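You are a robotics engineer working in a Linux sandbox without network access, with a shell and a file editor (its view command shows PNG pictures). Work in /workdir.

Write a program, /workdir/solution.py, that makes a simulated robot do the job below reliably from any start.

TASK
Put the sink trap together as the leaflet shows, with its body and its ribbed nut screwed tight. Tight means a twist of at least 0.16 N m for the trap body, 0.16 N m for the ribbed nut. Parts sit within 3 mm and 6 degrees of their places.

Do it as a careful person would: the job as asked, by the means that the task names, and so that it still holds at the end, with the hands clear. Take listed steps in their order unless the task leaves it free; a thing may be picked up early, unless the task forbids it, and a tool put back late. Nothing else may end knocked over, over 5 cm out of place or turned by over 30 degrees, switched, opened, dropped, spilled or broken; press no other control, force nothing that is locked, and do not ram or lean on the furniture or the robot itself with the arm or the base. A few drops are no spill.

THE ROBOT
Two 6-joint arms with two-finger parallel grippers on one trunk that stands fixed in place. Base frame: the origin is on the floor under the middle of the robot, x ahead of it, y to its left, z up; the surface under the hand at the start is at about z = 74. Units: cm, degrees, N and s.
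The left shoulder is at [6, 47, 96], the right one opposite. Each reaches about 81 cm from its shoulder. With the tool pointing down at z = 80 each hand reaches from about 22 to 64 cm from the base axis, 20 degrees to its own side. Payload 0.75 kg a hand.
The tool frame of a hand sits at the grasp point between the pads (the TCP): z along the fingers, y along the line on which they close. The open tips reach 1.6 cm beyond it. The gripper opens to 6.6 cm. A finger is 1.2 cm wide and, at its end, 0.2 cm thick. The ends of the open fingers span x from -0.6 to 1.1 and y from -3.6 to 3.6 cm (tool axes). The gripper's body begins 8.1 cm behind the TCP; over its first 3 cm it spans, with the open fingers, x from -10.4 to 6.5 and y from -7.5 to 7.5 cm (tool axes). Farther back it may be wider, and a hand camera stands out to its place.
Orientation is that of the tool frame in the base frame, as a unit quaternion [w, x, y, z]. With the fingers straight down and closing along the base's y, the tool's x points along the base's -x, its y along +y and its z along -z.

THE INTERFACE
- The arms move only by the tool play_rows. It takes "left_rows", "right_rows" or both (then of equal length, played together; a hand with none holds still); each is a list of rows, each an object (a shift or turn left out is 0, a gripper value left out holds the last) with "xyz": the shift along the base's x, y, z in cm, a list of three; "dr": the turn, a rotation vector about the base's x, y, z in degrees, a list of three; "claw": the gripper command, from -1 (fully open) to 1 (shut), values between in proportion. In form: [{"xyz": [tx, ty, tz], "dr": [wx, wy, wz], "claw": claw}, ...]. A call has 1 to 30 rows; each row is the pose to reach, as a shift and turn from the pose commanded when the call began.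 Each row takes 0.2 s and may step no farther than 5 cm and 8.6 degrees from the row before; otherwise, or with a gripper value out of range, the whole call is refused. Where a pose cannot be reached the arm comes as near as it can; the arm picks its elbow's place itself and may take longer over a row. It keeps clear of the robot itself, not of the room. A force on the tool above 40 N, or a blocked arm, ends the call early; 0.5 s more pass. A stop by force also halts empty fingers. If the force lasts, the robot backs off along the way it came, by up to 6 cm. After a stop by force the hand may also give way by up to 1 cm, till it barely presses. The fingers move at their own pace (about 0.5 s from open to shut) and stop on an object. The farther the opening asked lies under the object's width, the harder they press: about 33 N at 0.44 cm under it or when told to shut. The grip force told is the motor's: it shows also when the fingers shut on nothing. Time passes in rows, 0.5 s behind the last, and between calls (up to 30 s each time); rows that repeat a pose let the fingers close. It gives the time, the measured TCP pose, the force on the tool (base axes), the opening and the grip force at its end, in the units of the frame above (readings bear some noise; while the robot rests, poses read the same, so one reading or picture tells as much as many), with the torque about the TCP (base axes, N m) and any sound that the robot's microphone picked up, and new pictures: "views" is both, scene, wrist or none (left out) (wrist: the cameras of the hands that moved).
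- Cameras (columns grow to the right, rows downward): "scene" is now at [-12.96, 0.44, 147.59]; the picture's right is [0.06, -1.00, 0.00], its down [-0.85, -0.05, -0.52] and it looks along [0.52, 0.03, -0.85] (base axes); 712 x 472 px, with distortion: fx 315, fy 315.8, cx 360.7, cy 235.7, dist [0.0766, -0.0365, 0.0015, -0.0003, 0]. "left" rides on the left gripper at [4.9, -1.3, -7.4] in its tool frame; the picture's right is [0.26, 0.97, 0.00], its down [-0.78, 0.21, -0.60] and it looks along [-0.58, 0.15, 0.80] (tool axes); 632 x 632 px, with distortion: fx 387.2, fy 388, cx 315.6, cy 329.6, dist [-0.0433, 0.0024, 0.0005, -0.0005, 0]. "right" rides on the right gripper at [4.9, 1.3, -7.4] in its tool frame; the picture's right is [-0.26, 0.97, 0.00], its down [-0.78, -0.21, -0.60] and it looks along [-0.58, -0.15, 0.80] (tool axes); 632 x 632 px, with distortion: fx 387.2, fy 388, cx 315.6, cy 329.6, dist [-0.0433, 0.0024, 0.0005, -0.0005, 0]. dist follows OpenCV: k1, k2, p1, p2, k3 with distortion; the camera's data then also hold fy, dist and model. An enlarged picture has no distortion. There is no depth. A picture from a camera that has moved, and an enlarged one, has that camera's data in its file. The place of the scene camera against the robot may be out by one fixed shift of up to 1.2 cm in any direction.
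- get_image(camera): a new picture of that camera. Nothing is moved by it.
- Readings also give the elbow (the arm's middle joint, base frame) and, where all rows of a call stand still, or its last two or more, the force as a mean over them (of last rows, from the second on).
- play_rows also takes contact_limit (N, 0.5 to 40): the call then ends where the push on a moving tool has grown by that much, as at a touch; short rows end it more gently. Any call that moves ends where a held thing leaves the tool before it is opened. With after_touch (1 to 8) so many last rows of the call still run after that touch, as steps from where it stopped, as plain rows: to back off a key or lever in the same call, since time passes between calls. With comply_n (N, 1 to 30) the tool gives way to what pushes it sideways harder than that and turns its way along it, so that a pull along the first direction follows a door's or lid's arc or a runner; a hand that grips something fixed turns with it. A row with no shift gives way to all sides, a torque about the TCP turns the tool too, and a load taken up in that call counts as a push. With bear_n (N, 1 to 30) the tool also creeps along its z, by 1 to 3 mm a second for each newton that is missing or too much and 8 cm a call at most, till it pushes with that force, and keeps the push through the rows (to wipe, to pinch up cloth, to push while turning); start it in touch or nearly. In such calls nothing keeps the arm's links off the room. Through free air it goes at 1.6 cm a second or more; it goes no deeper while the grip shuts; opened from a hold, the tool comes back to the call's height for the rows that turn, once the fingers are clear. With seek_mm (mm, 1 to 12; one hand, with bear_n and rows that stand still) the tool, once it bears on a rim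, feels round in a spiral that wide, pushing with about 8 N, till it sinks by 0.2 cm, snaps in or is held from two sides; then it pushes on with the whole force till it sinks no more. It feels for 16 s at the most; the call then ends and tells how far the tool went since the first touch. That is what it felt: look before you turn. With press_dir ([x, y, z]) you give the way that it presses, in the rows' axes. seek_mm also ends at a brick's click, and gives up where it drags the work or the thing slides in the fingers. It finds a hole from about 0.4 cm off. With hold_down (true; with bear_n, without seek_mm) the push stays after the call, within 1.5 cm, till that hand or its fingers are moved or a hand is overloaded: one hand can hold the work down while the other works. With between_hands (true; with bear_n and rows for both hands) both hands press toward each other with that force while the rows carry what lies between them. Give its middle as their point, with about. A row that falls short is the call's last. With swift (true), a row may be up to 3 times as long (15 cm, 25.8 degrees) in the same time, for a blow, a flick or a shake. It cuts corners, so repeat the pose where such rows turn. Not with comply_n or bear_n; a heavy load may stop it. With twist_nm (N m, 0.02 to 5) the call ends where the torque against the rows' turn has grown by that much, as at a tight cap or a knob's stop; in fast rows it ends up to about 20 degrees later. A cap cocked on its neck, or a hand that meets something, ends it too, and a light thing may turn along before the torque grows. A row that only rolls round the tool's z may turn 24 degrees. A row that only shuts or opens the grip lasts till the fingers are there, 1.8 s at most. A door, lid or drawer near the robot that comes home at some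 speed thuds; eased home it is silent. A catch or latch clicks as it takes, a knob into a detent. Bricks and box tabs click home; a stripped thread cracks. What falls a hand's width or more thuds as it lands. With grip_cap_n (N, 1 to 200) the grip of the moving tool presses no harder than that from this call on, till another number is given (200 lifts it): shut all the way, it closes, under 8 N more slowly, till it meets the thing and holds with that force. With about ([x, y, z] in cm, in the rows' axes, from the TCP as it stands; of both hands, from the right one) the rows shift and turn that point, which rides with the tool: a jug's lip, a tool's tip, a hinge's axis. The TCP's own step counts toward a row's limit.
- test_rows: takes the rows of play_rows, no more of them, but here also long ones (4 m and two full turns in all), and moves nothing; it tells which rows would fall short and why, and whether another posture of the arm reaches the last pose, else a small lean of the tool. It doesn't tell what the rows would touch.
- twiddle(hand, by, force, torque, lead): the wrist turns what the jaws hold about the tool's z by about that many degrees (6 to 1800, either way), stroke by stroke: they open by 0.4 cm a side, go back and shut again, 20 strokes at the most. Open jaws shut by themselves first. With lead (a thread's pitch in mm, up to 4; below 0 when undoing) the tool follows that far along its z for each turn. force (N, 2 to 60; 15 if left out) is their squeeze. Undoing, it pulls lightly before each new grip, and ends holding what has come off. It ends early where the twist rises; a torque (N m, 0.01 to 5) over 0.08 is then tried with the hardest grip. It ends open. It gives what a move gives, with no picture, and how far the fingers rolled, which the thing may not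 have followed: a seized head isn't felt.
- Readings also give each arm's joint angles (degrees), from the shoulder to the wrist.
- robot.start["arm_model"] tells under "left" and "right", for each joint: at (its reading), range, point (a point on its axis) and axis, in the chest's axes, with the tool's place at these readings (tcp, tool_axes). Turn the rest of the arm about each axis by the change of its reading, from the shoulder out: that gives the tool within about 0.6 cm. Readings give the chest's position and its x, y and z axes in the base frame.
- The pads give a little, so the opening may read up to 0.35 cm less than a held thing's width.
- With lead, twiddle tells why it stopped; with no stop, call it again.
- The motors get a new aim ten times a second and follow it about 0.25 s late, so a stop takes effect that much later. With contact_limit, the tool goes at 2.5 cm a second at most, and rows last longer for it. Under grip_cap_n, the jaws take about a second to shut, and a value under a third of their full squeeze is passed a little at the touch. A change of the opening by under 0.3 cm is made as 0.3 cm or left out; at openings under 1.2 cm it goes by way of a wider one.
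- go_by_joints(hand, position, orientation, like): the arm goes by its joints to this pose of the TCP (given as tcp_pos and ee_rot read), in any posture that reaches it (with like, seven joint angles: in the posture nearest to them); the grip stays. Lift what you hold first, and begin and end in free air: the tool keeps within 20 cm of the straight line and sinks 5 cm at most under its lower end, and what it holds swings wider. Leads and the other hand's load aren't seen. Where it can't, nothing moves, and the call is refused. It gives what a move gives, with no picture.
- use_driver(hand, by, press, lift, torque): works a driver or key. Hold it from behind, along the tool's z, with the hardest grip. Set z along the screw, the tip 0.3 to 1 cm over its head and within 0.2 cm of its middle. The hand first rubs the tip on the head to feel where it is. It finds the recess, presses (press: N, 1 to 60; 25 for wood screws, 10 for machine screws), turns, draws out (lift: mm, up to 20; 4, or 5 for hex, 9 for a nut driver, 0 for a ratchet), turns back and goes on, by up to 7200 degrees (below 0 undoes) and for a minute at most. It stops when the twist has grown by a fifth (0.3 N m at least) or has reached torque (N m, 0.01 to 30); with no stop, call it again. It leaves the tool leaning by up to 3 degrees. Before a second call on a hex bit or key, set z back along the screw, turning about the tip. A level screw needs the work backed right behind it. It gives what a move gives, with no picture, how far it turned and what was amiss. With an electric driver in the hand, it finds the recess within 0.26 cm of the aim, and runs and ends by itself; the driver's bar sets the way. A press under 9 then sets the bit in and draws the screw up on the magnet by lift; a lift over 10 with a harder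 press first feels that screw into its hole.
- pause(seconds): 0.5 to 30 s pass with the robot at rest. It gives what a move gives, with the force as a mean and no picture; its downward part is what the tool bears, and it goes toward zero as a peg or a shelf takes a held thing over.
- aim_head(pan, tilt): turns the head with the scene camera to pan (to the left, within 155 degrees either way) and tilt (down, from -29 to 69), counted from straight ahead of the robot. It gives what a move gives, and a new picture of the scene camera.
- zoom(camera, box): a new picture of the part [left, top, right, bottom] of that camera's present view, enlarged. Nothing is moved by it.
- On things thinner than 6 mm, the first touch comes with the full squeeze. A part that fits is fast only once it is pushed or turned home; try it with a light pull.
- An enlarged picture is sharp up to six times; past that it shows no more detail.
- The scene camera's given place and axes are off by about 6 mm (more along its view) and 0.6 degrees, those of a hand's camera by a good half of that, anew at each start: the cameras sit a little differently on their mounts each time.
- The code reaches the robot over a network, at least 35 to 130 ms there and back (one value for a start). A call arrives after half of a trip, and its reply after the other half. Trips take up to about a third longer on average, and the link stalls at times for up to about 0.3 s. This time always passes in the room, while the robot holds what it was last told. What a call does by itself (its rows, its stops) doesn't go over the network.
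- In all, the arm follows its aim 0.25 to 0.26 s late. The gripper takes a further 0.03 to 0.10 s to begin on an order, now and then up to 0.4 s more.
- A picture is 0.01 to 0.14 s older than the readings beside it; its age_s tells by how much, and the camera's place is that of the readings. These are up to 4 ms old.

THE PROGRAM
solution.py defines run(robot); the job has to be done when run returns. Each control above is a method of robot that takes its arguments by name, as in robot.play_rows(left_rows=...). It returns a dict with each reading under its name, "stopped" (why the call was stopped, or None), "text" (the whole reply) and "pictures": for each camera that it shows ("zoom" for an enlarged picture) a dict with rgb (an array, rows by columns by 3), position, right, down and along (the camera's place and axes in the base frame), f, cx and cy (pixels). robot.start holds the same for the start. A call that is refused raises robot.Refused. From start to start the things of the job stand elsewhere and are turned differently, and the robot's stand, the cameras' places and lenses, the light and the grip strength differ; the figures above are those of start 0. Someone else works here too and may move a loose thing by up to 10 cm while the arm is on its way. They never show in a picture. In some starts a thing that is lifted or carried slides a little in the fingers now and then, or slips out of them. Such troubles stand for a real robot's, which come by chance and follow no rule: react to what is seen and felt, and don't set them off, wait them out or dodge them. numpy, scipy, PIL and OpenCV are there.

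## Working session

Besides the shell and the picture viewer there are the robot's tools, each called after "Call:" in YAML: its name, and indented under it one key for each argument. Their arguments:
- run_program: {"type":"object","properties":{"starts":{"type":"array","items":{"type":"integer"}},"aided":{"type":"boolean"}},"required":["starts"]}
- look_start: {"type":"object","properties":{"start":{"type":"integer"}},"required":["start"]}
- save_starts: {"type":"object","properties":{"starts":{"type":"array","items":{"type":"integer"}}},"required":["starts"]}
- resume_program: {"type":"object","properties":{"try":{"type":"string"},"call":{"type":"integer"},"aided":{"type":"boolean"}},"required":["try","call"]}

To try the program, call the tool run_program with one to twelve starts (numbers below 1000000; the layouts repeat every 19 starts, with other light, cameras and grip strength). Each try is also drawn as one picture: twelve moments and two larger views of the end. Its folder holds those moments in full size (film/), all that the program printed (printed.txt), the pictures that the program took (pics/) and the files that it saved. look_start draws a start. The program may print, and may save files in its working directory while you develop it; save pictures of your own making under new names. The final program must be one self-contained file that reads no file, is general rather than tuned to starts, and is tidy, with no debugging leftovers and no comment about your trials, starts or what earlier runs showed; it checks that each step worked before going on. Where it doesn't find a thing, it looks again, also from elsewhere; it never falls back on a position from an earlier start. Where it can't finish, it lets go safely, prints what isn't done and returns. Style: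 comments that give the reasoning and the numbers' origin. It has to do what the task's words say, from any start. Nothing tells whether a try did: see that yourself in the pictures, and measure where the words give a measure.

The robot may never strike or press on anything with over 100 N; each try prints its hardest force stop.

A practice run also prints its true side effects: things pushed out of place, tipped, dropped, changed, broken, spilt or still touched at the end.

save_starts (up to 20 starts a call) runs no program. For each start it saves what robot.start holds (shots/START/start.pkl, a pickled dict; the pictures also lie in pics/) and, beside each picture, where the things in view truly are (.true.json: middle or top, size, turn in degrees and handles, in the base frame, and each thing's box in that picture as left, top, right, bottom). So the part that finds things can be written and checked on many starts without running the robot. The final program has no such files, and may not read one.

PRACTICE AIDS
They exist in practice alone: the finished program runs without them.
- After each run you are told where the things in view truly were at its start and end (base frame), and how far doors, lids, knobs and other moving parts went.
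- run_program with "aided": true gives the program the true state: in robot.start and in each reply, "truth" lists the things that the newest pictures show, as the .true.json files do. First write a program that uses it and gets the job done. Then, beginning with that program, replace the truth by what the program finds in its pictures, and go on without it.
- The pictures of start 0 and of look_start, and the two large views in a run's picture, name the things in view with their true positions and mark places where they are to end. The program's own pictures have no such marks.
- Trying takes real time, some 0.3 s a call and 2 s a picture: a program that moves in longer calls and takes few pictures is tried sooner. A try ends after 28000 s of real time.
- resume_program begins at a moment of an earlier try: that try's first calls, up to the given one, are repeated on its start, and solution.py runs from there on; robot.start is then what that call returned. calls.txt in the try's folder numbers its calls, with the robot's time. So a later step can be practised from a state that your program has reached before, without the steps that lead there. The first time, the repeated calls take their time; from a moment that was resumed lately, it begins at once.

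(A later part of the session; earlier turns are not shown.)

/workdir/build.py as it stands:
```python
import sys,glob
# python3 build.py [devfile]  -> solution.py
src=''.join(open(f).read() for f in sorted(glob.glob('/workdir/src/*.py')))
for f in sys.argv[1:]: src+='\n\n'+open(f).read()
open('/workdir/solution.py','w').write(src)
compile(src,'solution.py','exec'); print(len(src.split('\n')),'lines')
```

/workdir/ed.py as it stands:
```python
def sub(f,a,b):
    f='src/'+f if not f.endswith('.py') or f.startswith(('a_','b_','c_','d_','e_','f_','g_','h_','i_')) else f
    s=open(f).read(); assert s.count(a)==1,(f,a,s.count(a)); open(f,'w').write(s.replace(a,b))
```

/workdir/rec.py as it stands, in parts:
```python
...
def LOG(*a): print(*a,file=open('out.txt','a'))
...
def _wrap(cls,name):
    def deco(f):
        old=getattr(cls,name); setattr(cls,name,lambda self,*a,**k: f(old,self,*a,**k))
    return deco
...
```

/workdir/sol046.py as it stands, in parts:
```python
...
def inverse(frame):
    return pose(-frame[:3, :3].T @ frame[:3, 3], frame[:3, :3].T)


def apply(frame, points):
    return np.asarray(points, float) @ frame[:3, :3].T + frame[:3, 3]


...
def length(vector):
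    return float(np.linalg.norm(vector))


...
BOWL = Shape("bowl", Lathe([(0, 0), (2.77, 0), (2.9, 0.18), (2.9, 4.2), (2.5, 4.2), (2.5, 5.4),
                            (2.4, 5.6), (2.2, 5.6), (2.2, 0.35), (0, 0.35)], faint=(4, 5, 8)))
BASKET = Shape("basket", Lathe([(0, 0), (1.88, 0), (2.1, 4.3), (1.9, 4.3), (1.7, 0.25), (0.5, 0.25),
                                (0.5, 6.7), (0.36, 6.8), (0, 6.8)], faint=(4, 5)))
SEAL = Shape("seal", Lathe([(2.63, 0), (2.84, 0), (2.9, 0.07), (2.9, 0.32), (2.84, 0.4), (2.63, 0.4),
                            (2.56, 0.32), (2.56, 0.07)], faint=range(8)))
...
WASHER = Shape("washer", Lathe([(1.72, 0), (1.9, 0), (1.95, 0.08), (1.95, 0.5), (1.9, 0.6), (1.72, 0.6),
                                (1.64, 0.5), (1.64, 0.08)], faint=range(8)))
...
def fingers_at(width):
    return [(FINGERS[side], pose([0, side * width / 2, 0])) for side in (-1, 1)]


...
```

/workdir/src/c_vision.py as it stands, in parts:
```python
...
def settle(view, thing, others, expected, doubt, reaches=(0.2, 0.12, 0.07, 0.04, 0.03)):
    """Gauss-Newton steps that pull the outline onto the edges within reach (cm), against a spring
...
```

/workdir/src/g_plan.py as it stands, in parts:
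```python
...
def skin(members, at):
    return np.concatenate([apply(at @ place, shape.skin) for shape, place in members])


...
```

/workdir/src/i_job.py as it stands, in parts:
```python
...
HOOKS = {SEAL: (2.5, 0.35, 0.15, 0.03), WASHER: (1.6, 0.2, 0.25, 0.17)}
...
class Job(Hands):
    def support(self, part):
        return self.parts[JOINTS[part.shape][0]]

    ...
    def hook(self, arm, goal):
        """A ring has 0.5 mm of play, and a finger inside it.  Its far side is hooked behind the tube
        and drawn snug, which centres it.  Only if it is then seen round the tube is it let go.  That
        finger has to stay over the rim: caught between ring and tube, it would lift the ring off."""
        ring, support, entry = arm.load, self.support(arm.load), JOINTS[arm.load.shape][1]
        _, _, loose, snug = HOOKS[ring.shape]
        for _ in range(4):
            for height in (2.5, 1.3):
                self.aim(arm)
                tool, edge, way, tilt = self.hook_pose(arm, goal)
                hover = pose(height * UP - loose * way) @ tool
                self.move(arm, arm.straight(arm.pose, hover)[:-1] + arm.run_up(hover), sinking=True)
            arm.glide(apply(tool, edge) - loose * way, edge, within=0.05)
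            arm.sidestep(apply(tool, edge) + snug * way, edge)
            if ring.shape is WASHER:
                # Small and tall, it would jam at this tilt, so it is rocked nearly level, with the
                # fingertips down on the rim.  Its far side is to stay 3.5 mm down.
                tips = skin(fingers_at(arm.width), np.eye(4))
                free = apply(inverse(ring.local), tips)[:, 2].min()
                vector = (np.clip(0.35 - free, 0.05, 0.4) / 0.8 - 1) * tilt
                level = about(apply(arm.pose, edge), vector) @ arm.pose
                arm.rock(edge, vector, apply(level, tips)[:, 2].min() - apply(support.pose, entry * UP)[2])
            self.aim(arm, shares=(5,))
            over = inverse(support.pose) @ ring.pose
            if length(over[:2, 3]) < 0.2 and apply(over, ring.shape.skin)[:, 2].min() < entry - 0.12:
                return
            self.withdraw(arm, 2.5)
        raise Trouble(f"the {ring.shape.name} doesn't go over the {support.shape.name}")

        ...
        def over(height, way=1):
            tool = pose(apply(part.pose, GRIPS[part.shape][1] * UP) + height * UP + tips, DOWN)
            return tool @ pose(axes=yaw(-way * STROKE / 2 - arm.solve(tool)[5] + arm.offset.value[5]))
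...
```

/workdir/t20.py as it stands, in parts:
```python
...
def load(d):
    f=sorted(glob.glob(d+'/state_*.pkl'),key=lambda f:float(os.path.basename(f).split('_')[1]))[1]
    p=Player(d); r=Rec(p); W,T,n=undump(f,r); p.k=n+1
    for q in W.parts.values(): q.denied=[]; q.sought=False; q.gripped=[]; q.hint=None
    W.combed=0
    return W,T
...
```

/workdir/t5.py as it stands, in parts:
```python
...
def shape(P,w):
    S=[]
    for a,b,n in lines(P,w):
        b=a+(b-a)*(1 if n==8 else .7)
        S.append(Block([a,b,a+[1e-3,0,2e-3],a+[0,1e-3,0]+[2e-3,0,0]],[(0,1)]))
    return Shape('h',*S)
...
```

View /workdir/v/m.png

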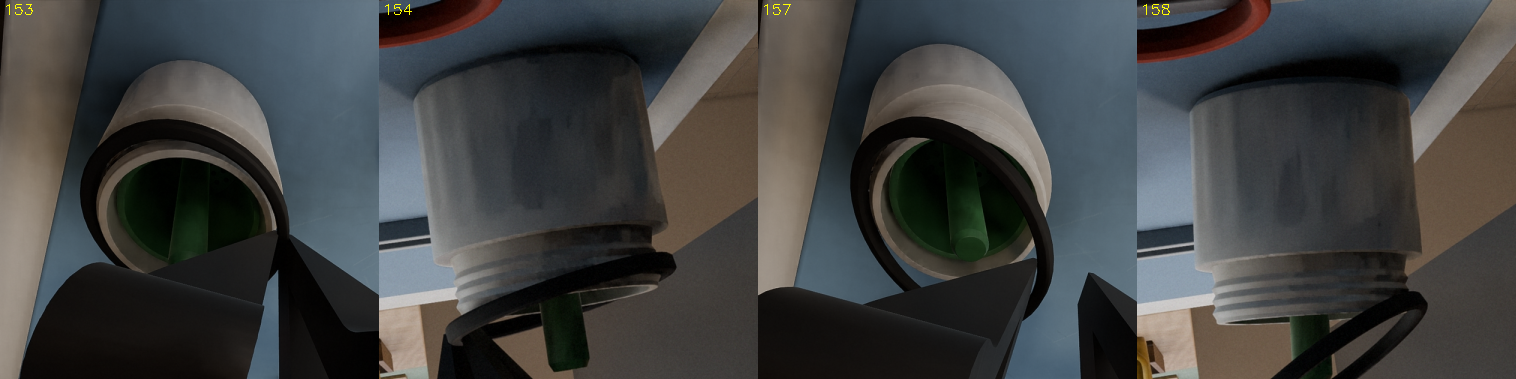

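```bash
cd /workdir && python3 - <<'E'
from ed import sub
sub('i_job.py','''            if ring.shape is WASHER:
                # Small and tall, it would jam at this tilt, so it is rocked nearly level, with the
                # fingertips down on the rim.  Its far side is to stay 3.5 mm down.
                tips = skin(fingers_at(arm.width), np.eye(4))
                free''','''            tips = skin(fingers_at(arm.width), np.eye(4))
            if ring.shape is SEAL:
                arm.settle()        # or the tool would creep another 2 mm down before it has let go
            else:
                # Small and tall, the washer would jam at this tilt, so it is rocked nearly level,
                # with the fingertips down on the rim.  Its far side is to stay 3.5 mm down.
                free''')
sub('i_job.py','''            if length(over[:2, 3]) < 0.2 and apply(over, ring.shape.skin)[:, 2].min() < entry - 0.12:
                return
''','''            if (length(over[:2, 3]) < 0.2 and apply(over, ring.shape.skin)[:, 2].min() < entry - 0.12
                    and (ring.shape is WASHER or apply(inverse(support.pose) @ arm.pose, tips)[:, 2].min() > entry + 0.1)):
                return
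''')
E
cat x3.py; for f in runs/04[6-9]*/out.txt runs/050*/out.txt; do n=$(sed -n "/== fit the seal/,/inspect [0-9]* seal/p" $f | grep -c "aim"); [ $n -gt 3 ] && echo $f $n; done; for s in 68 91 80 12 87 30; do grep "== fit the seal  " runs/050_start$s/out.txt; done
```

```text
_ltd=Job.left_to_do
Job.left_to_do=lambda self:[s for s in _ltd(self) if s[2].shape in (BOWL,BASKET,SEAL)]
TRIES=4
== fit the seal  t 222.6 n 118 (call 118)
== fit the seal  t 208.7 n 120 (call 120)
== fit the seal  t 201.5 n 118 (call 118)
== fit the seal  t 194.9 n 113 (call 113)
== fit the seal  t 212.8 n 117 (call 117)
== fit the seal  t 279.6 n 122 (call 122)
```

```bash
cd /workdir && cat > x4.py <<'E'
_ltd=Job.left_to_do
Job.left_to_do=lambda self:[s for s in _ltd(self) if s[2].shape in (BOWL,BASKET,SEAL)]
TRIES=4
_hp=Job.hook_pose; _cnt=[0]
def _hook_pose(self,arm,goal):
    _cnt[0]+=1; HOOKS[SEAL]=(2.5,0.65 if _cnt[0]<=2 else 0.35,0.15,0.03)
    return _hp(self,arm,goal)
Job.hook_pose=_hook_pose
@_wrap(Job,'aim')
def _(old,self,arm,**k):
    old(self,arm,**k)
    if arm.load.shape is SEAL: LOG('    tips %.2f'%(apply(inverse(self.support(arm.load).pose)@arm.pose,skin(fingers_at(arm.width),np.eye(4)))[:,2].min()-5.6))
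E
python3 build.py rec.py x4.py
```

```text
2298 lines
```

Call:
run_program:
  starts: [68,91,48,80,12,37,58,1,3,5,13,17]
  aided: true

```text
start 68: the program ran to its end; ended at 346 s after 194 calls; force stops 0; side effects: none; picture: runs/051_start68/film.png
truly, at the start (base frame, cm): dirt basket middle [30.4, 18.8, 78.2], turned 14.0 degrees; trap seal middle [29.5, 11.5, 75.8], turned -90.0 degrees; inlet pipe middle [45.9, 7.8, 79.0], turned 69.0 degrees; pipe washer middle [29.5, -18.5, 75.9], turned -90.0 degrees; waste socket middle [45.2, -11.8, 76.8], turned 132.0 degrees; waste grid middle [34.3, -1.3, 75.7], turned 8.0 degrees; waste stopper middle [41.4, -22.5, 76.4], turned -151.0 degrees; trap body middle [55.7, 29.9, 77.2], turned 23.0 degrees; ribbed nut middle [35.0, -31.3, 75.9], turned -108.0 degrees; trap bowl middle [42.0, -3.5, 77.6], turned -90.0 degrees; prep board middle [38.0, -3.5, 74.8], turned -90.0 degrees; leaflet middle [69.1, -2.8, 87.3], turned -93.0 degrees
truly, at the end (base frame, cm): dirt basket middle [26.0, -7.9, 78.6], turned 150.0 degrees; trap seal middle [26.1, -8.0, 79.2], turned -99.0 degrees; inlet pipe middle [45.9, 7.8, 79.0], turned 69.0 degrees; pipe washer middle [29.5, -18.5, 75.9], turned -90.0 degrees; waste socket middle [45.2, -11.8, 76.8], turned 132.0 degrees; waste grid middle [34.3, -1.3, 75.7], turned 8.0 degrees; waste stopper middle [41.4, -22.5, 76.4], turned -151.0 degrees; trap body middle [55.7, 29.9, 77.2], turned 23.0 degrees; ribbed nut middle [35.0, -31.3, 75.9], turned -108.0 degrees; trap bowl middle [26.0, -8.0, 77.6], turned 121.0 degrees
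left: [] twists [0.0, 0.0] calls 194 t 345.9 real 656

start 91: the program ran to its end; ended at 307 s after 178 calls; force stops 0; side effects: none; picture: runs/051_start91/film.png
truly, at the start (base frame, cm): dirt basket middle [31.0, 16.2, 78.2], turned -174.0 degrees; trap seal middle [34.5, 6.5, 75.8], turned -90.0 degrees; inlet pipe middle [57.2, 26.0, 79.0], turned -11.0 degrees; pipe washer middle [34.5, -23.5, 75.9], turned -90.0 degrees; waste socket middle [54.7, -19.9, 76.8], turned -40.0 degrees; waste grid middle [46.0, -31.7, 75.7], turned 103.0 degrees; waste stopper middle [41.5, -23.2, 76.4], turned 154.0 degrees; trap body middle [53.8, 14.1, 77.4], turned -36.0 degrees; ribbed nut middle [54.2, -6.2, 75.9], turned 15.0 degrees; trap bowl middle [47.0, -8.5, 77.6], turned -90.0 degrees; prep board middle [43.0, -8.5, 74.8], turned -90.0 degrees; leaflet middle [71.3, -3.4, 87.3], turned -89.0 degrees
truly, at the end (base frame, cm): dirt basket middle [31.1, -4.4, 78.6], turned 4.0 degrees; trap seal middle [31.2, -4.4, 79.2], turned -105.0 degrees; inlet pipe middle [57.2, 26.0, 79.0], turned -11.0 degrees; pipe washer middle [34.5, -23.5, 75.9], turned -90.0 degrees; waste socket middle [54.7, -19.9, 76.8], turned -40.0 degrees; waste grid middle [46.0, -31.7, 75.7], turned 103.0 degrees; waste stopper middle [41.5, -23.2, 76.4], turned 154.0 degrees; trap body middle [53.8, 14.1, 77.4], turned -36.0 degrees; ribbed nut middle [54.2, -6.2, 75.9], turned 15.0 degrees; sugar pot middle [45.5, 66.7, 76.6], turned -125.0 degrees
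left: [] twists [0.0, 0.0] calls 178 t 307.3 real 609

start 48: the program ran to its end; ended at 323 s after 193 calls; force stops 0; side effects: none; picture: runs/051_start48/film.png
truly, at the start (base frame, cm): dirt basket middle [58.6, 24.2, 78.2], turned -91.0 degrees; trap seal middle [34.5, 11.5, 75.8], turned -90.0 degrees; inlet pipe middle [53.3, 3.0, 79.0], turned -91.0 degrees; pipe washer middle [34.5, -18.5, 75.9], turned -90.0 degrees; waste socket middle [35.5, -41.2, 76.8], turned 149.0 degrees; waste grid middle [34.7, -29.8, 75.7], turned 110.0 degrees; waste stopper middle [49.2, -10.9, 76.4], turned -34.0 degrees; trap body middle [34.1, 25.7, 77.4], turned 136.0 degrees; ribbed nut middle [33.9, -5.3, 75.9], turned -17.0 degrees; trap bowl middle [47.0, -3.5, 77.6], turned -90.0 degrees; prep board middle [43.0, -3.5, 74.8], turned -90.0 degrees
truly, at the end (base frame, cm): dirt basket middle [40.2, 2.3, 78.6], turned -114.0 degrees; trap seal middle [40.2, 2.4, 79.2], turned -92.0 degrees; inlet pipe middle [53.3, 3.0, 79.0], turned -91.0 degrees; pipe washer middle [34.5, -18.5, 75.9], turned -90.0 degrees; waste socket middle [35.5, -41.2, 76.8], turned 148.0 degrees; waste grid middle [34.7, -29.8, 75.7], turned 110.0 degrees; waste stopper middle [49.2, -10.9, 76.4], turned -34.0 degrees; trap body middle [34.1, 25.7, 77.4], turned 136.0 degrees; ribbed nut middle [33.9, -5.3, 75.9], turned -18.0 degrees
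left: [] twists [0.0, 0.0] calls 193 t 323.2 real 628

start 80: the program ran to its end; ended at 329 s after 185 calls; force stops 0; side effects: none; picture: runs/051_start80/film.png
truly, at the start (base frame, cm): dirt basket middle [37.0, 33.3, 78.2], turned -107.0 degrees; trap seal middle [34.5, 16.5, 75.8], turned -90.0 degrees; inlet pipe middle [43.1, 10.2, 79.0], turned -158.0 degrees; pipe washer middle [34.5, -13.5, 75.9], turned -90.0 degrees; waste socket middle [51.7, -26.4, 76.8], turned 171.0 degrees; waste grid middle [34.0, 1.4, 75.7], turned 83.0 degrees; waste stopper middle [53.9, -8.9, 76.4], turned -10.0 degrees; trap body middle [56.1, 31.9, 77.4], turned 51.0 degrees; ribbed nut middle [44.0, -41.9, 75.8], turned -58.0 degrees; trap bowl middle [47.0, 1.5, 77.6], turned -90.0 degrees; prep board middle [43.0, 1.5, 74.8], turned -90.0 degrees; leaflet middle [72.1, 0.4, 87.3], turned -87.0 degrees
truly, at the end (base frame, cm): dirt basket middle [42.9, -4.3, 78.6], turned 15.0 degrees; trap seal middle [42.9, -4.4, 79.2], turned 51.0 degrees; inlet pipe middle [43.1, 10.2, 79.0], turned -158.0 degrees; pipe washer middle [34.5, -13.5, 75.9], turned -90.0 degrees; waste socket middle [51.7, -26.4, 76.8], turned 171.0 degrees; waste grid middle [34.0, 1.4, 75.7], turned 83.0 degrees; waste stopper middle [53.9, -8.9, 76.4], turned -10.0 degrees; trap body middle [56.1, 31.9, 77.4], turned 51.0 degrees; ribbed nut middle [44.0, -41.9, 75.8], turned -58.0 degrees
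left: [] twists [0.0, 0.0] calls 185 t 328.9 real 615

start 12: the program ran to its end; ended at 320 s after 193 calls; force stops 0; side effects: none; picture: runs/051_start12/film.png
truly, at the start (base frame, cm): dirt basket middle [57.5, 32.8, 78.2], turned 48.0 degrees; trap seal middle [34.5, 16.5, 75.8], turned -90.0 degrees; inlet pipe middle [54.4, 11.7, 79.0], turned 135.0 degrees; pipe washer middle [34.5, -13.5, 75.9], turned -90.0 degrees; waste socket middle [48.8, -8.8, 76.8], turned 100.0 degrees; waste grid middle [43.2, -40.6, 75.7], turned -14.0 degrees; waste stopper middle [35.7, -20.7, 76.4], turned 91.0 degrees; trap body middle [45.4, 23.2, 77.4], turned 86.0 degrees; ribbed nut middle [48.0, -31.0, 75.9], turned 5.0 degrees; trap bowl middle [47.0, 1.5, 77.6], turned -90.0 degrees; prep board middle [43.0, 1.5, 74.8], turned -90.0 degrees
truly, at the end (base frame, cm): dirt basket middle [31.3, -0.5, 78.6], turned 7.0 degrees; trap seal middle [31.3, -0.4, 79.2], turned -103.0 degrees; inlet pipe middle [54.4, 11.7, 79.0], turned 135.0 degrees; pipe washer middle [34.5, -13.5, 75.9], turned -90.0 degrees; waste socket middle [48.8, -8.8, 76.8], turned 100.0 degrees; waste grid middle [43.2, -40.6, 75.7], turned -14.0 degrees; waste stopper middle [35.7, -20.7, 76.4], turned 91.0 degrees; trap body middle [45.4, 23.2, 77.4], turned 86.0 degrees; ribbed nut middle [48.0, -31.0, 75.9], turned 5.0 degrees
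left: [] twists [0.0, 0.0] calls 193 t 320.4 real 611

start 37: the program ran to its end; ended at 302 s after 176 calls; force stops 0; side effects: none; picture: runs/051_start37/film.png
truly, at the start (base frame, cm): dirt basket middle [39.2, 34.9, 78.2], turned -110.0 degrees; trap seal middle [34.5, 11.5, 75.8], turned -90.0 degrees; inlet pipe middle [38.9, 2.1, 79.0], turned -39.0 degrees; pipe washer middle [34.5, -18.5, 75.9], turned -90.0 degrees; waste socket middle [45.3, 10.1, 76.8], turned -109.0 degrees; waste grid middle [50.2, -40.5, 75.7], turned -171.0 degrees; waste stopper middle [36.9, -34.7, 76.4], turned -90.0 degrees; trap body middle [44.0, 22.2, 77.4], turned 13.0 degrees; ribbed nut middle [47.5, -21.4, 75.9], turned 7.0 degrees; trap bowl middle [47.0, -3.5, 77.6], turned -90.0 degrees; prep board middle [43.0, -3.5, 74.8], turned -90.0 degrees
truly, at the end (base frame, cm): dirt basket middle [30.8, -4.2, 78.6], turned -9.0 degrees; trap seal middle [30.8, -4.3, 79.2], turned -104.0 degrees; inlet pipe middle [38.9, 2.1, 79.0], turned -39.0 degrees; pipe washer middle [34.5, -18.5, 75.9], turned -90.0 degrees; waste socket middle [45.3, 10.1, 76.8], turned -109.0 degrees; waste grid middle [50.2, -40.5, 75.7], turned -171.0 degrees; waste stopper middle [36.9, -34.7, 76.4], turned -90.0 degrees; trap body middle [44.0, 22.2, 77.4], turned 13.0 degrees; ribbed nut middle [47.5, -21.4, 75.9], turned 7.0 degrees
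left: [] twists [0.0, 0.0] calls 176 t 302.2 real 585

start 58: the program ran to its end; ended at 298 s after 177 calls; force stops 0; side effects: none; picture: runs/051_start58/film.png
truly, at the start (base frame, cm): dirt basket middle [45.5, 9.1, 78.2], turned 125.0 degrees; trap seal middle [29.5, 16.5, 75.8], turned -90.0 degrees; inlet pipe middle [51.0, 40.2, 79.0], turned 58.0 degrees; pipe washer middle [29.5, -13.5, 75.9], turned -90.0 degrees; waste socket middle [52.3, -27.9, 76.8], turned -42.0 degrees; waste grid middle [30.1, 0.6, 75.7], turned -37.0 degrees; waste stopper middle [30.3, -20.6, 76.4], turned 95.0 degrees; trap body middle [49.1, 17.2, 77.4], turned 6.0 degrees; ribbed nut middle [28.4, -29.5, 75.9], turned 14.0 degrees; trap bowl middle [42.0, 1.5, 77.6], turned -90.0 degrees; prep board middle [38.0, 1.5, 74.8], turned -90.0 degrees; leaflet middle [68.3, 0.1, 87.3], turned -98.0 degrees
truly, at the end (base frame, cm): dirt basket middle [40.8, -3.2, 78.6], turned 122.0 degrees; trap seal middle [40.9, -3.2, 79.2], turned -94.0 degrees; inlet pipe middle [51.0, 40.2, 79.0], turned 58.0 degrees; pipe washer middle [29.5, -13.5, 75.9], turned -90.0 degrees; waste socket middle [52.3, -27.9, 76.8], turned -42.0 degrees; waste grid middle [30.1, 0.6, 75.7], turned -37.0 degrees; waste stopper middle [30.3, -20.6, 76.4], turned 95.0 degrees; trap body middle [49.1, 17.2, 77.4], turned 6.0 degrees; ribbed nut middle [28.4, -29.5, 75.9], turned 14.0 degrees
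left: [] twists [0.0, 0.0] calls 177 t 297.7 real 589

start 1: the program ran to its end; ended at 293 s after 176 calls; force stops 0; side effects: none; picture: runs/051_start1/film.png
truly, at the start (base frame, cm): dirt basket middle [45.5, 9.1, 78.2], turned 125.0 degrees; trap seal middle [29.5, 16.5, 75.8], turned -90.0 degrees; inlet pipe middle [51.0, 40.2, 79.0], turned 58.0 degrees; pipe washer middle [29.5, -13.5, 75.9], turned -90.0 degrees; waste socket middle [52.3, -27.9, 76.8], turned -42.0 degrees; waste grid middle [30.1, 0.6, 75.7], turned -37.0 degrees; waste stopper middle [30.3, -20.6, 76.4], turned 95.0 degrees; trap body middle [49.1, 17.2, 77.4], turned 6.0 degrees; ribbed nut middle [28.4, -29.5, 75.9], turned 14.0 degrees; trap bowl middle [42.0, 1.5, 77.6], turned -90.0 degrees; prep board middle [38.0, 1.5, 74.8], turned -90.0 degrees; leaflet middle [68.3, 0.1, 87.3], turned -98.0 degrees
truly, at the end (base frame, cm): dirt basket middle [40.9, -3.3, 78.6], turned 109.0 degrees; trap seal middle [41.0, -3.2, 79.2], turned -94.0 degrees; inlet pipe middle [51.0, 40.2, 79.0], turned 58.0 degrees; pipe washer middle [29.5, -13.5, 75.9], turned -90.0 degrees; waste socket middle [52.3, -27.9, 76.8], turned -42.0 degrees; waste grid middle [30.1, 0.6, 75.7], turned -37.0 degrees; waste stopper middle [30.3, -20.6, 76.4], turned 95.0 degrees; trap body middle [49.1, 17.2, 77.4], turned 6.0 degrees; ribbed nut middle [28.4, -29.5, 75.9], turned 14.0 degrees
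left: [] twists [0.0, 0.0] calls 176 t 293.2 real 571

start 3: the program ran to its end; ended at 373 s after 232 calls; force stops 0; side effects: none; picture: runs/051_start3/film.png
truly, at the start (base frame, cm): dirt basket middle [52.8, 3.8, 78.2], turned 10.0 degrees; trap seal middle [34.5, 6.5, 75.8], turned -90.0 degrees; inlet pipe middle [55.8, 28.4, 79.0], turned 153.0 degrees; pipe washer middle [34.5, -23.5, 75.9], turned -90.0 degrees; waste socket middle [34.8, -5.7, 76.8], turned -177.0 degrees; waste grid middle [33.0, -43.3, 75.7], turned 95.0 degrees; waste stopper middle [49.0, -22.6, 76.4], turned 29.0 degrees; trap body middle [38.0, 25.7, 77.4], turned -127.0 degrees; ribbed nut middle [55.4, -15.5, 75.9], turned -80.0 degrees; trap bowl middle [47.0, -8.5, 77.6], turned -90.0 degrees; prep board middle [43.0, -8.5, 74.8], turned -90.0 degrees; leaflet middle [73.4, -3.2, 87.3], turned -92.0 degrees
truly, at the end (base frame, cm): dirt basket middle [43.2, 4.7, 78.6], turned -7.0 degrees; trap seal middle [43.2, 4.7, 79.2], turned -74.0 degrees; inlet pipe middle [55.8, 28.4, 79.0], turned 153.0 degrees; pipe washer middle [34.5, -23.5, 75.9], turned -90.0 degrees; waste socket middle [34.8, -5.7, 76.8], turned -177.0 degrees; waste grid middle [33.0, -43.3, 75.7], turned 95.0 degrees; waste stopper middle [49.0, -22.6, 76.4], turned 29.0 degrees; trap body middle [38.0, 25.7, 77.4], turned -127.0 degrees; ribbed nut middle [55.4, -15.5, 75.9], turned -80.0 degrees
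To fit the basket: the basket isn't where it was.
left: [] twists [0.0, 0.0] calls 232 t 372.7 real 691

start 5: the program ran to its end; ended at 317 s after 197 calls; force stops 0; side effects: none; picture: runs/051_start5/film.png
truly, at the start (base frame, cm): dirt basket middle [39.8, -5.7, 78.2], turned 165.0 degrees; trap seal middle [34.5, 11.5, 75.8], turned -90.0 degrees; inlet pipe middle [51.8, 37.6, 79.0], turned -52.0 degrees; pipe washer middle [34.5, -18.5, 75.9], turned -90.0 degrees; waste socket middle [52.5, -14.7, 76.8], turned 33.0 degrees; waste grid middle [52.8, -33.8, 75.7], turned -158.0 degrees; waste stopper middle [37.7, -37.0, 76.4], turned -56.0 degrees; trap body middle [46.8, 9.8, 77.4], turned 162.0 degrees; ribbed nut middle [32.3, -25.6, 75.9], turned 16.0 degrees; trap bowl middle [47.0, -3.5, 77.6], turned -90.0 degrees; prep board middle [43.0, -3.5, 74.8], turned -90.0 degrees
truly, at the end (base frame, cm): dirt basket middle [31.2, 0.7, 78.6], turned 176.0 degrees; trap seal middle [31.1, 0.6, 79.2], turned -101.0 degrees; inlet pipe middle [51.8, 37.6, 79.0], turned -52.0 degrees; pipe washer middle [34.5, -18.5, 75.9], turned -90.0 degrees; waste socket middle [52.5, -14.7, 76.8], turned 33.0 degrees; waste grid middle [52.8, -33.8, 75.7], turned -158.0 degrees; waste stopper middle [37.7, -37.0, 76.4], turned -56.0 degrees; trap body middle [46.8, 9.8, 77.4], turned 162.0 degrees; ribbed nut middle [32.3, -25.6, 75.9], turned 16.0 degrees
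left: [] twists [0.0, 0.0] calls 197 t 317.2 real 608

start 13: the program ran to its end; ended at 304 s after 177 calls; force stops 0; side effects: none; picture: runs/051_start13/film.png
truly, at the start (base frame, cm): dirt basket middle [44.4, 20.1, 78.2], turned 1.0 degrees; trap seal middle [34.5, 11.5, 75.8], turned -90.0 degrees; inlet pipe middle [51.9, 5.1, 79.0], turned 87.0 degrees; pipe washer middle [34.5, -18.5, 75.9], turned -90.0 degrees; waste socket middle [38.2, -28.2, 76.8], turned 23.0 degrees; waste grid middle [45.7, -37.4, 75.7], turned 106.0 degrees; waste stopper middle [55.9, -29.8, 76.4], turned -95.0 degrees; trap body middle [48.1, 29.6, 77.4], turned 66.0 degrees; ribbed nut middle [38.8, -8.7, 75.9], turned 110.0 degrees; trap bowl middle [47.0, -3.5, 77.6], turned -90.0 degrees; prep board middle [43.0, -3.5, 74.8], turned -90.0 degrees; leaflet middle [70.6, -8.6, 87.3], turned -92.0 degrees
truly, at the end (base frame, cm): dirt basket middle [31.0, 0.4, 78.6], turned 177.0 degrees; trap seal middle [31.1, 0.3, 79.2], turned -106.0 degrees; inlet pipe middle [51.9, 5.1, 79.0], turned 87.0 degrees; pipe washer middle [34.5, -18.5, 75.9], turned -90.0 degrees; waste socket middle [38.2, -28.2, 76.8], turned 23.0 degrees; waste grid middle [45.7, -37.4, 75.7], turned 106.0 degrees; waste stopper middle [55.9, -29.8, 76.4], turned -95.0 degrees; trap body middle [48.1, 29.6, 77.4], turned 66.0 degrees; ribbed nut middle [38.8, -8.7, 75.9], turned 110.0 degrees
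left: [] twists [0.0, 0.0] calls 177 t 303.6 real 591

start 17: the program ran to its end; ended at 315 s after 191 calls; force stops 0; side effects: none; picture: runs/051_start17/film.png
truly, at the start (base frame, cm): dirt basket middle [49.2, 38.2, 78.2], turned 81.0 degrees; trap seal middle [29.5, 16.5, 75.8], turned -90.0 degrees; inlet pipe middle [37.1, 35.7, 79.0], turned 60.0 degrees; pipe washer middle [29.5, -13.5, 75.9], turned -90.0 degrees; waste socket middle [28.7, -7.2, 76.8], turned 7.0 degrees; waste grid middle [40.9, -18.1, 75.7], turned 150.0 degrees; waste stopper middle [41.9, -32.5, 76.4], turned 41.0 degrees; trap body middle [41.3, 20.6, 77.4], turned -33.0 degrees; ribbed nut middle [29.3, -32.8, 75.9], turned 65.0 degrees; trap bowl middle [42.0, 1.5, 77.6], turned -90.0 degrees; prep board middle [38.0, 1.5, 74.8], turned -90.0 degrees; leaflet middle [67.8, 9.0, 87.3], turned -91.0 degrees
truly, at the end (base frame, cm): dirt basket middle [26.2, 4.3, 78.6], turned 39.0 degrees; trap seal middle [26.2, 4.3, 79.2], turned -102.0 degrees; inlet pipe middle [37.1, 35.7, 79.0], turned 60.0 degrees; pipe washer middle [29.5, -13.5, 75.9], turned -90.0 degrees; waste socket middle [28.7, -7.2, 76.8], turned 7.0 degrees; waste grid middle [40.9, -18.1, 75.7], turned 150.0 degrees; waste stopper middle [41.9, -32.5, 76.4], turned 41.0 degrees; trap body middle [41.3, 20.6, 77.5], turned -33.0 degrees; ribbed nut middle [29.3, -32.8, 75.9], turned 65.0 degrees
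left: [] twists [0.0, 0.0] calls 191 t 314.5 real 609
```

```bash
cd /workdir && ls && wc -l src/* && grep -h "tips\|aim\|inspect" runs/051_*/out.txt | head -60
```

```text
an.py
build.py
dev.py
ed.py
finger.pkl
last.sh
lg.sh
lib0.py
mont.py
off.py
p1.py
p10.py
p11.py
p12.py
p13.py
p2.py
p3.py
p4.py
p5.py
p6.py
p7.py
p8.py
p9.py
pc.py
pics
pm.py
poses.pkl
prof.py
rec.py
rp.py
runs
shots
sol046.py
solution.py
src
src_bak_048
src_bak_049
src_bak_050
src_old
start0
t1.py
t10.py
t11.py
t12.py
t13.py
t14.py
t15.py
t16.py
t17.py
t18.py
t2.py
t20.py
t21.py
t22.py
t23.py
t24.py
t25.py
t26.py
t27.py
t28.py
t29.py
t3.py
t4.py
t5.py
t6.py
t7.py
t8.py
t9.py
v
x1.py
x2.py
x3.py
x4.py
    95 src/a_geom.py
   187 src/b_shapes.py
   295 src/c_vision.py
   102 src/d_belief.py
   255 src/e_arm.py
   284 src/f_world.py
   230 src/g_plan.py
   275 src/h_hands.py
   440 src/i_job.py
  2163 total
   aim 95 [0.08 0.1  7.19] lean 0.2 bask[41.0, -3.2] t0 z81.9 bowl[40.9, -3.2] t0 z74.8
   aim 101 [-0.03  0.03  5.92] lean 0.2 bask[40.9, -3.1] t0 z80.6 bowl[40.9, -3.2] t0 z74.8
  inspect 116 basket True True [ 0.08 -0.09  0.41] lean 1.3 bask[40.9, -3.2] t0 z75.2 bowl[40.9, -3.2] t0 z74.8
   aim 140 [0.17 0.03 8.91] lean 0.9 seal[41.0, -3.3] t1 z83.6 bowl[40.9, -3.2] t0 z74.8
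    tips 3.36
   aim 143 [0.04 0.14 7.56] lean 9.5 seal[41.0, -3.2] t10 z81.7 bowl[40.9, -3.2] t0 z74.8
    tips 2.36
   aim 155 [0.01 0.02 5.41] lean 9.2 seal[40.9, -3.2] t9 z79.5 bowl[40.9, -3.2] t0 z74.8
    tips 0.21
  inspect 159 seal True True [0.05 0.01 4.21] lean 0.0 seal[41.0, -3.2] t0 z79.0 bowl[40.9, -3.2] t0 z74.8
  inspect 174 seal True True [ 0.05 -0.01  4.21] lean 0.0 seal[41.0, -3.2] t0 z79.0 bowl[40.9, -3.2] t0 z74.8
   aim 93 [-0.26  0.07  6.91] lean 0.7 bask[31.2, -0.2] t1 z81.5 bowl[31.3, -0.4] t0 z74.8
   aim 100 [-0.15  0.05  5.71] lean 0.5 bask[31.3, -0.3] t0 z80.4 bowl[31.3, -0.4] t0 z74.8
  inspect 114 basket True True [ 0.11 -0.02  0.47] lean 0.9 bask[31.3, -0.5] t0 z75.2 bowl[31.3, -0.4] t0 z74.8
   aim 138 [ 0.04 -0.14  8.67] lean 0.5 seal[31.1, -0.5] t0 z83.4 bowl[31.3, -0.4] t0 z74.8
    tips 3.08
   aim 141 [0.09 0.04 7.61] lean 9.1 seal[31.3, -0.5] t9 z81.7 bowl[31.3, -0.4] t0 z74.8
    tips 2.38
   aim 152 [-0.    0.08  5.28] lean 8.9 seal[31.3, -0.4] t9 z79.4 bowl[31.3, -0.4] t0 z74.8
    tips 0.06
   aim 155 [-0.01  0.11  7.78] lean 8.9 seal[31.3, -0.4] t9 z81.9 bowl[31.3, -0.4] t0 z74.8
    tips 2.54
   aim 158 [-0.06  0.13  7.92] lean 8.8 seal[31.3, -0.3] t9 z82.1 bowl[31.3, -0.4] t0 z74.8
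    tips 2.68
   aim 168 [-0.1   0.01  5.48] lean 9.2 seal[31.2, -0.3] t9 z79.6 bowl[31.3, -0.4] t0 z74.8
    tips 0.26
  inspect 172 seal True True [-0.01  0.05  4.22] lean 0.4 seal[31.3, -0.4] t0 z79.0 bowl[31.3, -0.4] t0 z74.8
  inspect 189 seal True True [-0.01  0.04  4.22] lean 0.5 seal[31.3, -0.4] t0 z79.0 bowl[31.3, -0.4] t0 z74.8
   aim 95 [-0.14 -0.06  7.26] lean 0.3 bask[31.0, 0.4] t0 z81.9 bowl[31.1, 0.3] t0 z74.8
   aim 101 [-0.09  0.02  5.84] lean 0.2 bask[31.1, 0.4] t0 z80.5 bowl[31.1, 0.3] t0 z74.8
  inspect 116 basket True True [-0.   -0.03  0.43] lean 1.5 bask[31.0, 0.4] t0 z75.2 bowl[31.1, 0.3] t0 z74.8
   aim 139 [0.04 0.   8.73] lean 0.3 seal[31.1, 0.3] t0 z83.5 bowl[31.1, 0.3] t0 z74.8
    tips 3.17
   aim 142 [ 0.1  -0.    7.72] lean 9.1 seal[31.1, 0.2] t9 z81.9 bowl[31.1, 0.3] t0 z74.8
    tips 2.51
   aim 152 [-0.05  0.02  5.35] lean 9.2 seal[31.1, 0.4] t9 z79.5 bowl[31.1, 0.3] t0 z74.8
    tips 0.16
  inspect 156 seal True True [-0.01 -0.02  4.28] lean 3.5 seal[31.1, 0.3] t11 z78.8 bowl[31.1, 0.3] t0 z74.8
  inspect 174 seal True True [ 0.04 -0.01  4.21] lean 0.1 seal[31.1, 0.3] t0 z79.0 bowl[31.1, 0.3] t0 z74.8
   aim 94 [-0.35 -0.18  7.36] lean 0.5 bask[26.1, 4.5] t1 z82.0 bowl[26.3, 4.2] t0 z74.8
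   aim 101 [-0.05 -0.    5.75] lean 0.1 bask[26.3, 4.3] t0 z80.4 bowl[26.3, 4.2] t0 z74.8
  inspect 115 basket True True [ 0.05 -0.03  0.44] lean 1.1 bask[26.3, 4.2] t0 z75.2 bowl[26.3, 4.2] t0 z74.8
   aim 138 [-0.01  0.02  9.01] lean 0.4 seal[26.3, 4.2] t0 z83.8 bowl[26.3, 4.2] t0 z74.8
    tips 3.42
   aim 141 [0.07 0.1  7.88] lean 9.2 seal[26.5, 4.2] t9 z82.0 bowl[26.3, 4.2] t0 z74.8
    tips 2.65
   aim 153 [-0.03 -0.08  5.25] lean 10.1 seal[26.2, 4.2] t9 z79.4 bowl[26.3, 4.2] t0 z74.8
    tips 0.05
   aim 156 [-0.05 -0.07  7.62] lean 9.7 seal[26.2, 4.3] t10 z81.7 bowl[26.2, 4.3] t0 z74.8
    tips 2.41
   aim 159 [0.04 0.1  8.09] lean 9.3 seal[26.4, 4.3] t9 z82.2 bowl[26.2, 4.3] t0 z74.8
    tips 2.87
   aim 168 [-0.01 -0.04  5.57] lean 9.1 seal[26.2, 4.3] t9 z79.7 bowl[26.2, 4.3] t0 z74.8
    tips 0.37
  inspect 172 seal True True [-0.05 -0.    4.24] lean 0.9 seal[26.2, 4.3] t0 z79.0 bowl[26.2, 4.3] t0 z74.8
  inspect 188 seal True True [-0.05  0.02  4.2 ] lean 0.2 seal[26.2, 4.3] t0 z79.0 bowl[26.2, 4.3] t0 z74.8
   aim 111 [-0.05 -0.13  7.38] lean 0.5 bask[43.1, 4.8] t0 z82.1 bowl[43.2, 4.9] t0 z74.8
   aim 117 [-0.05 -0.    5.89] lean 0.1 bask[43.2, 4.9] t0 z80.6 bowl[43.2, 4.9] t0 z74.8
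  inspect 134 basket True True [ 0.08 -0.04  0.45] lean 1.3 bask[43.2, 4.9] t0 z75.2 bowl[43.2, 4.8] t0 z74.8
   aim 159 [-0.17  0.01  8.68] lean 0.9 seal[43.1, 5.0] t0 z83.4 bowl[43.2, 4.8] t0 z74.8
```

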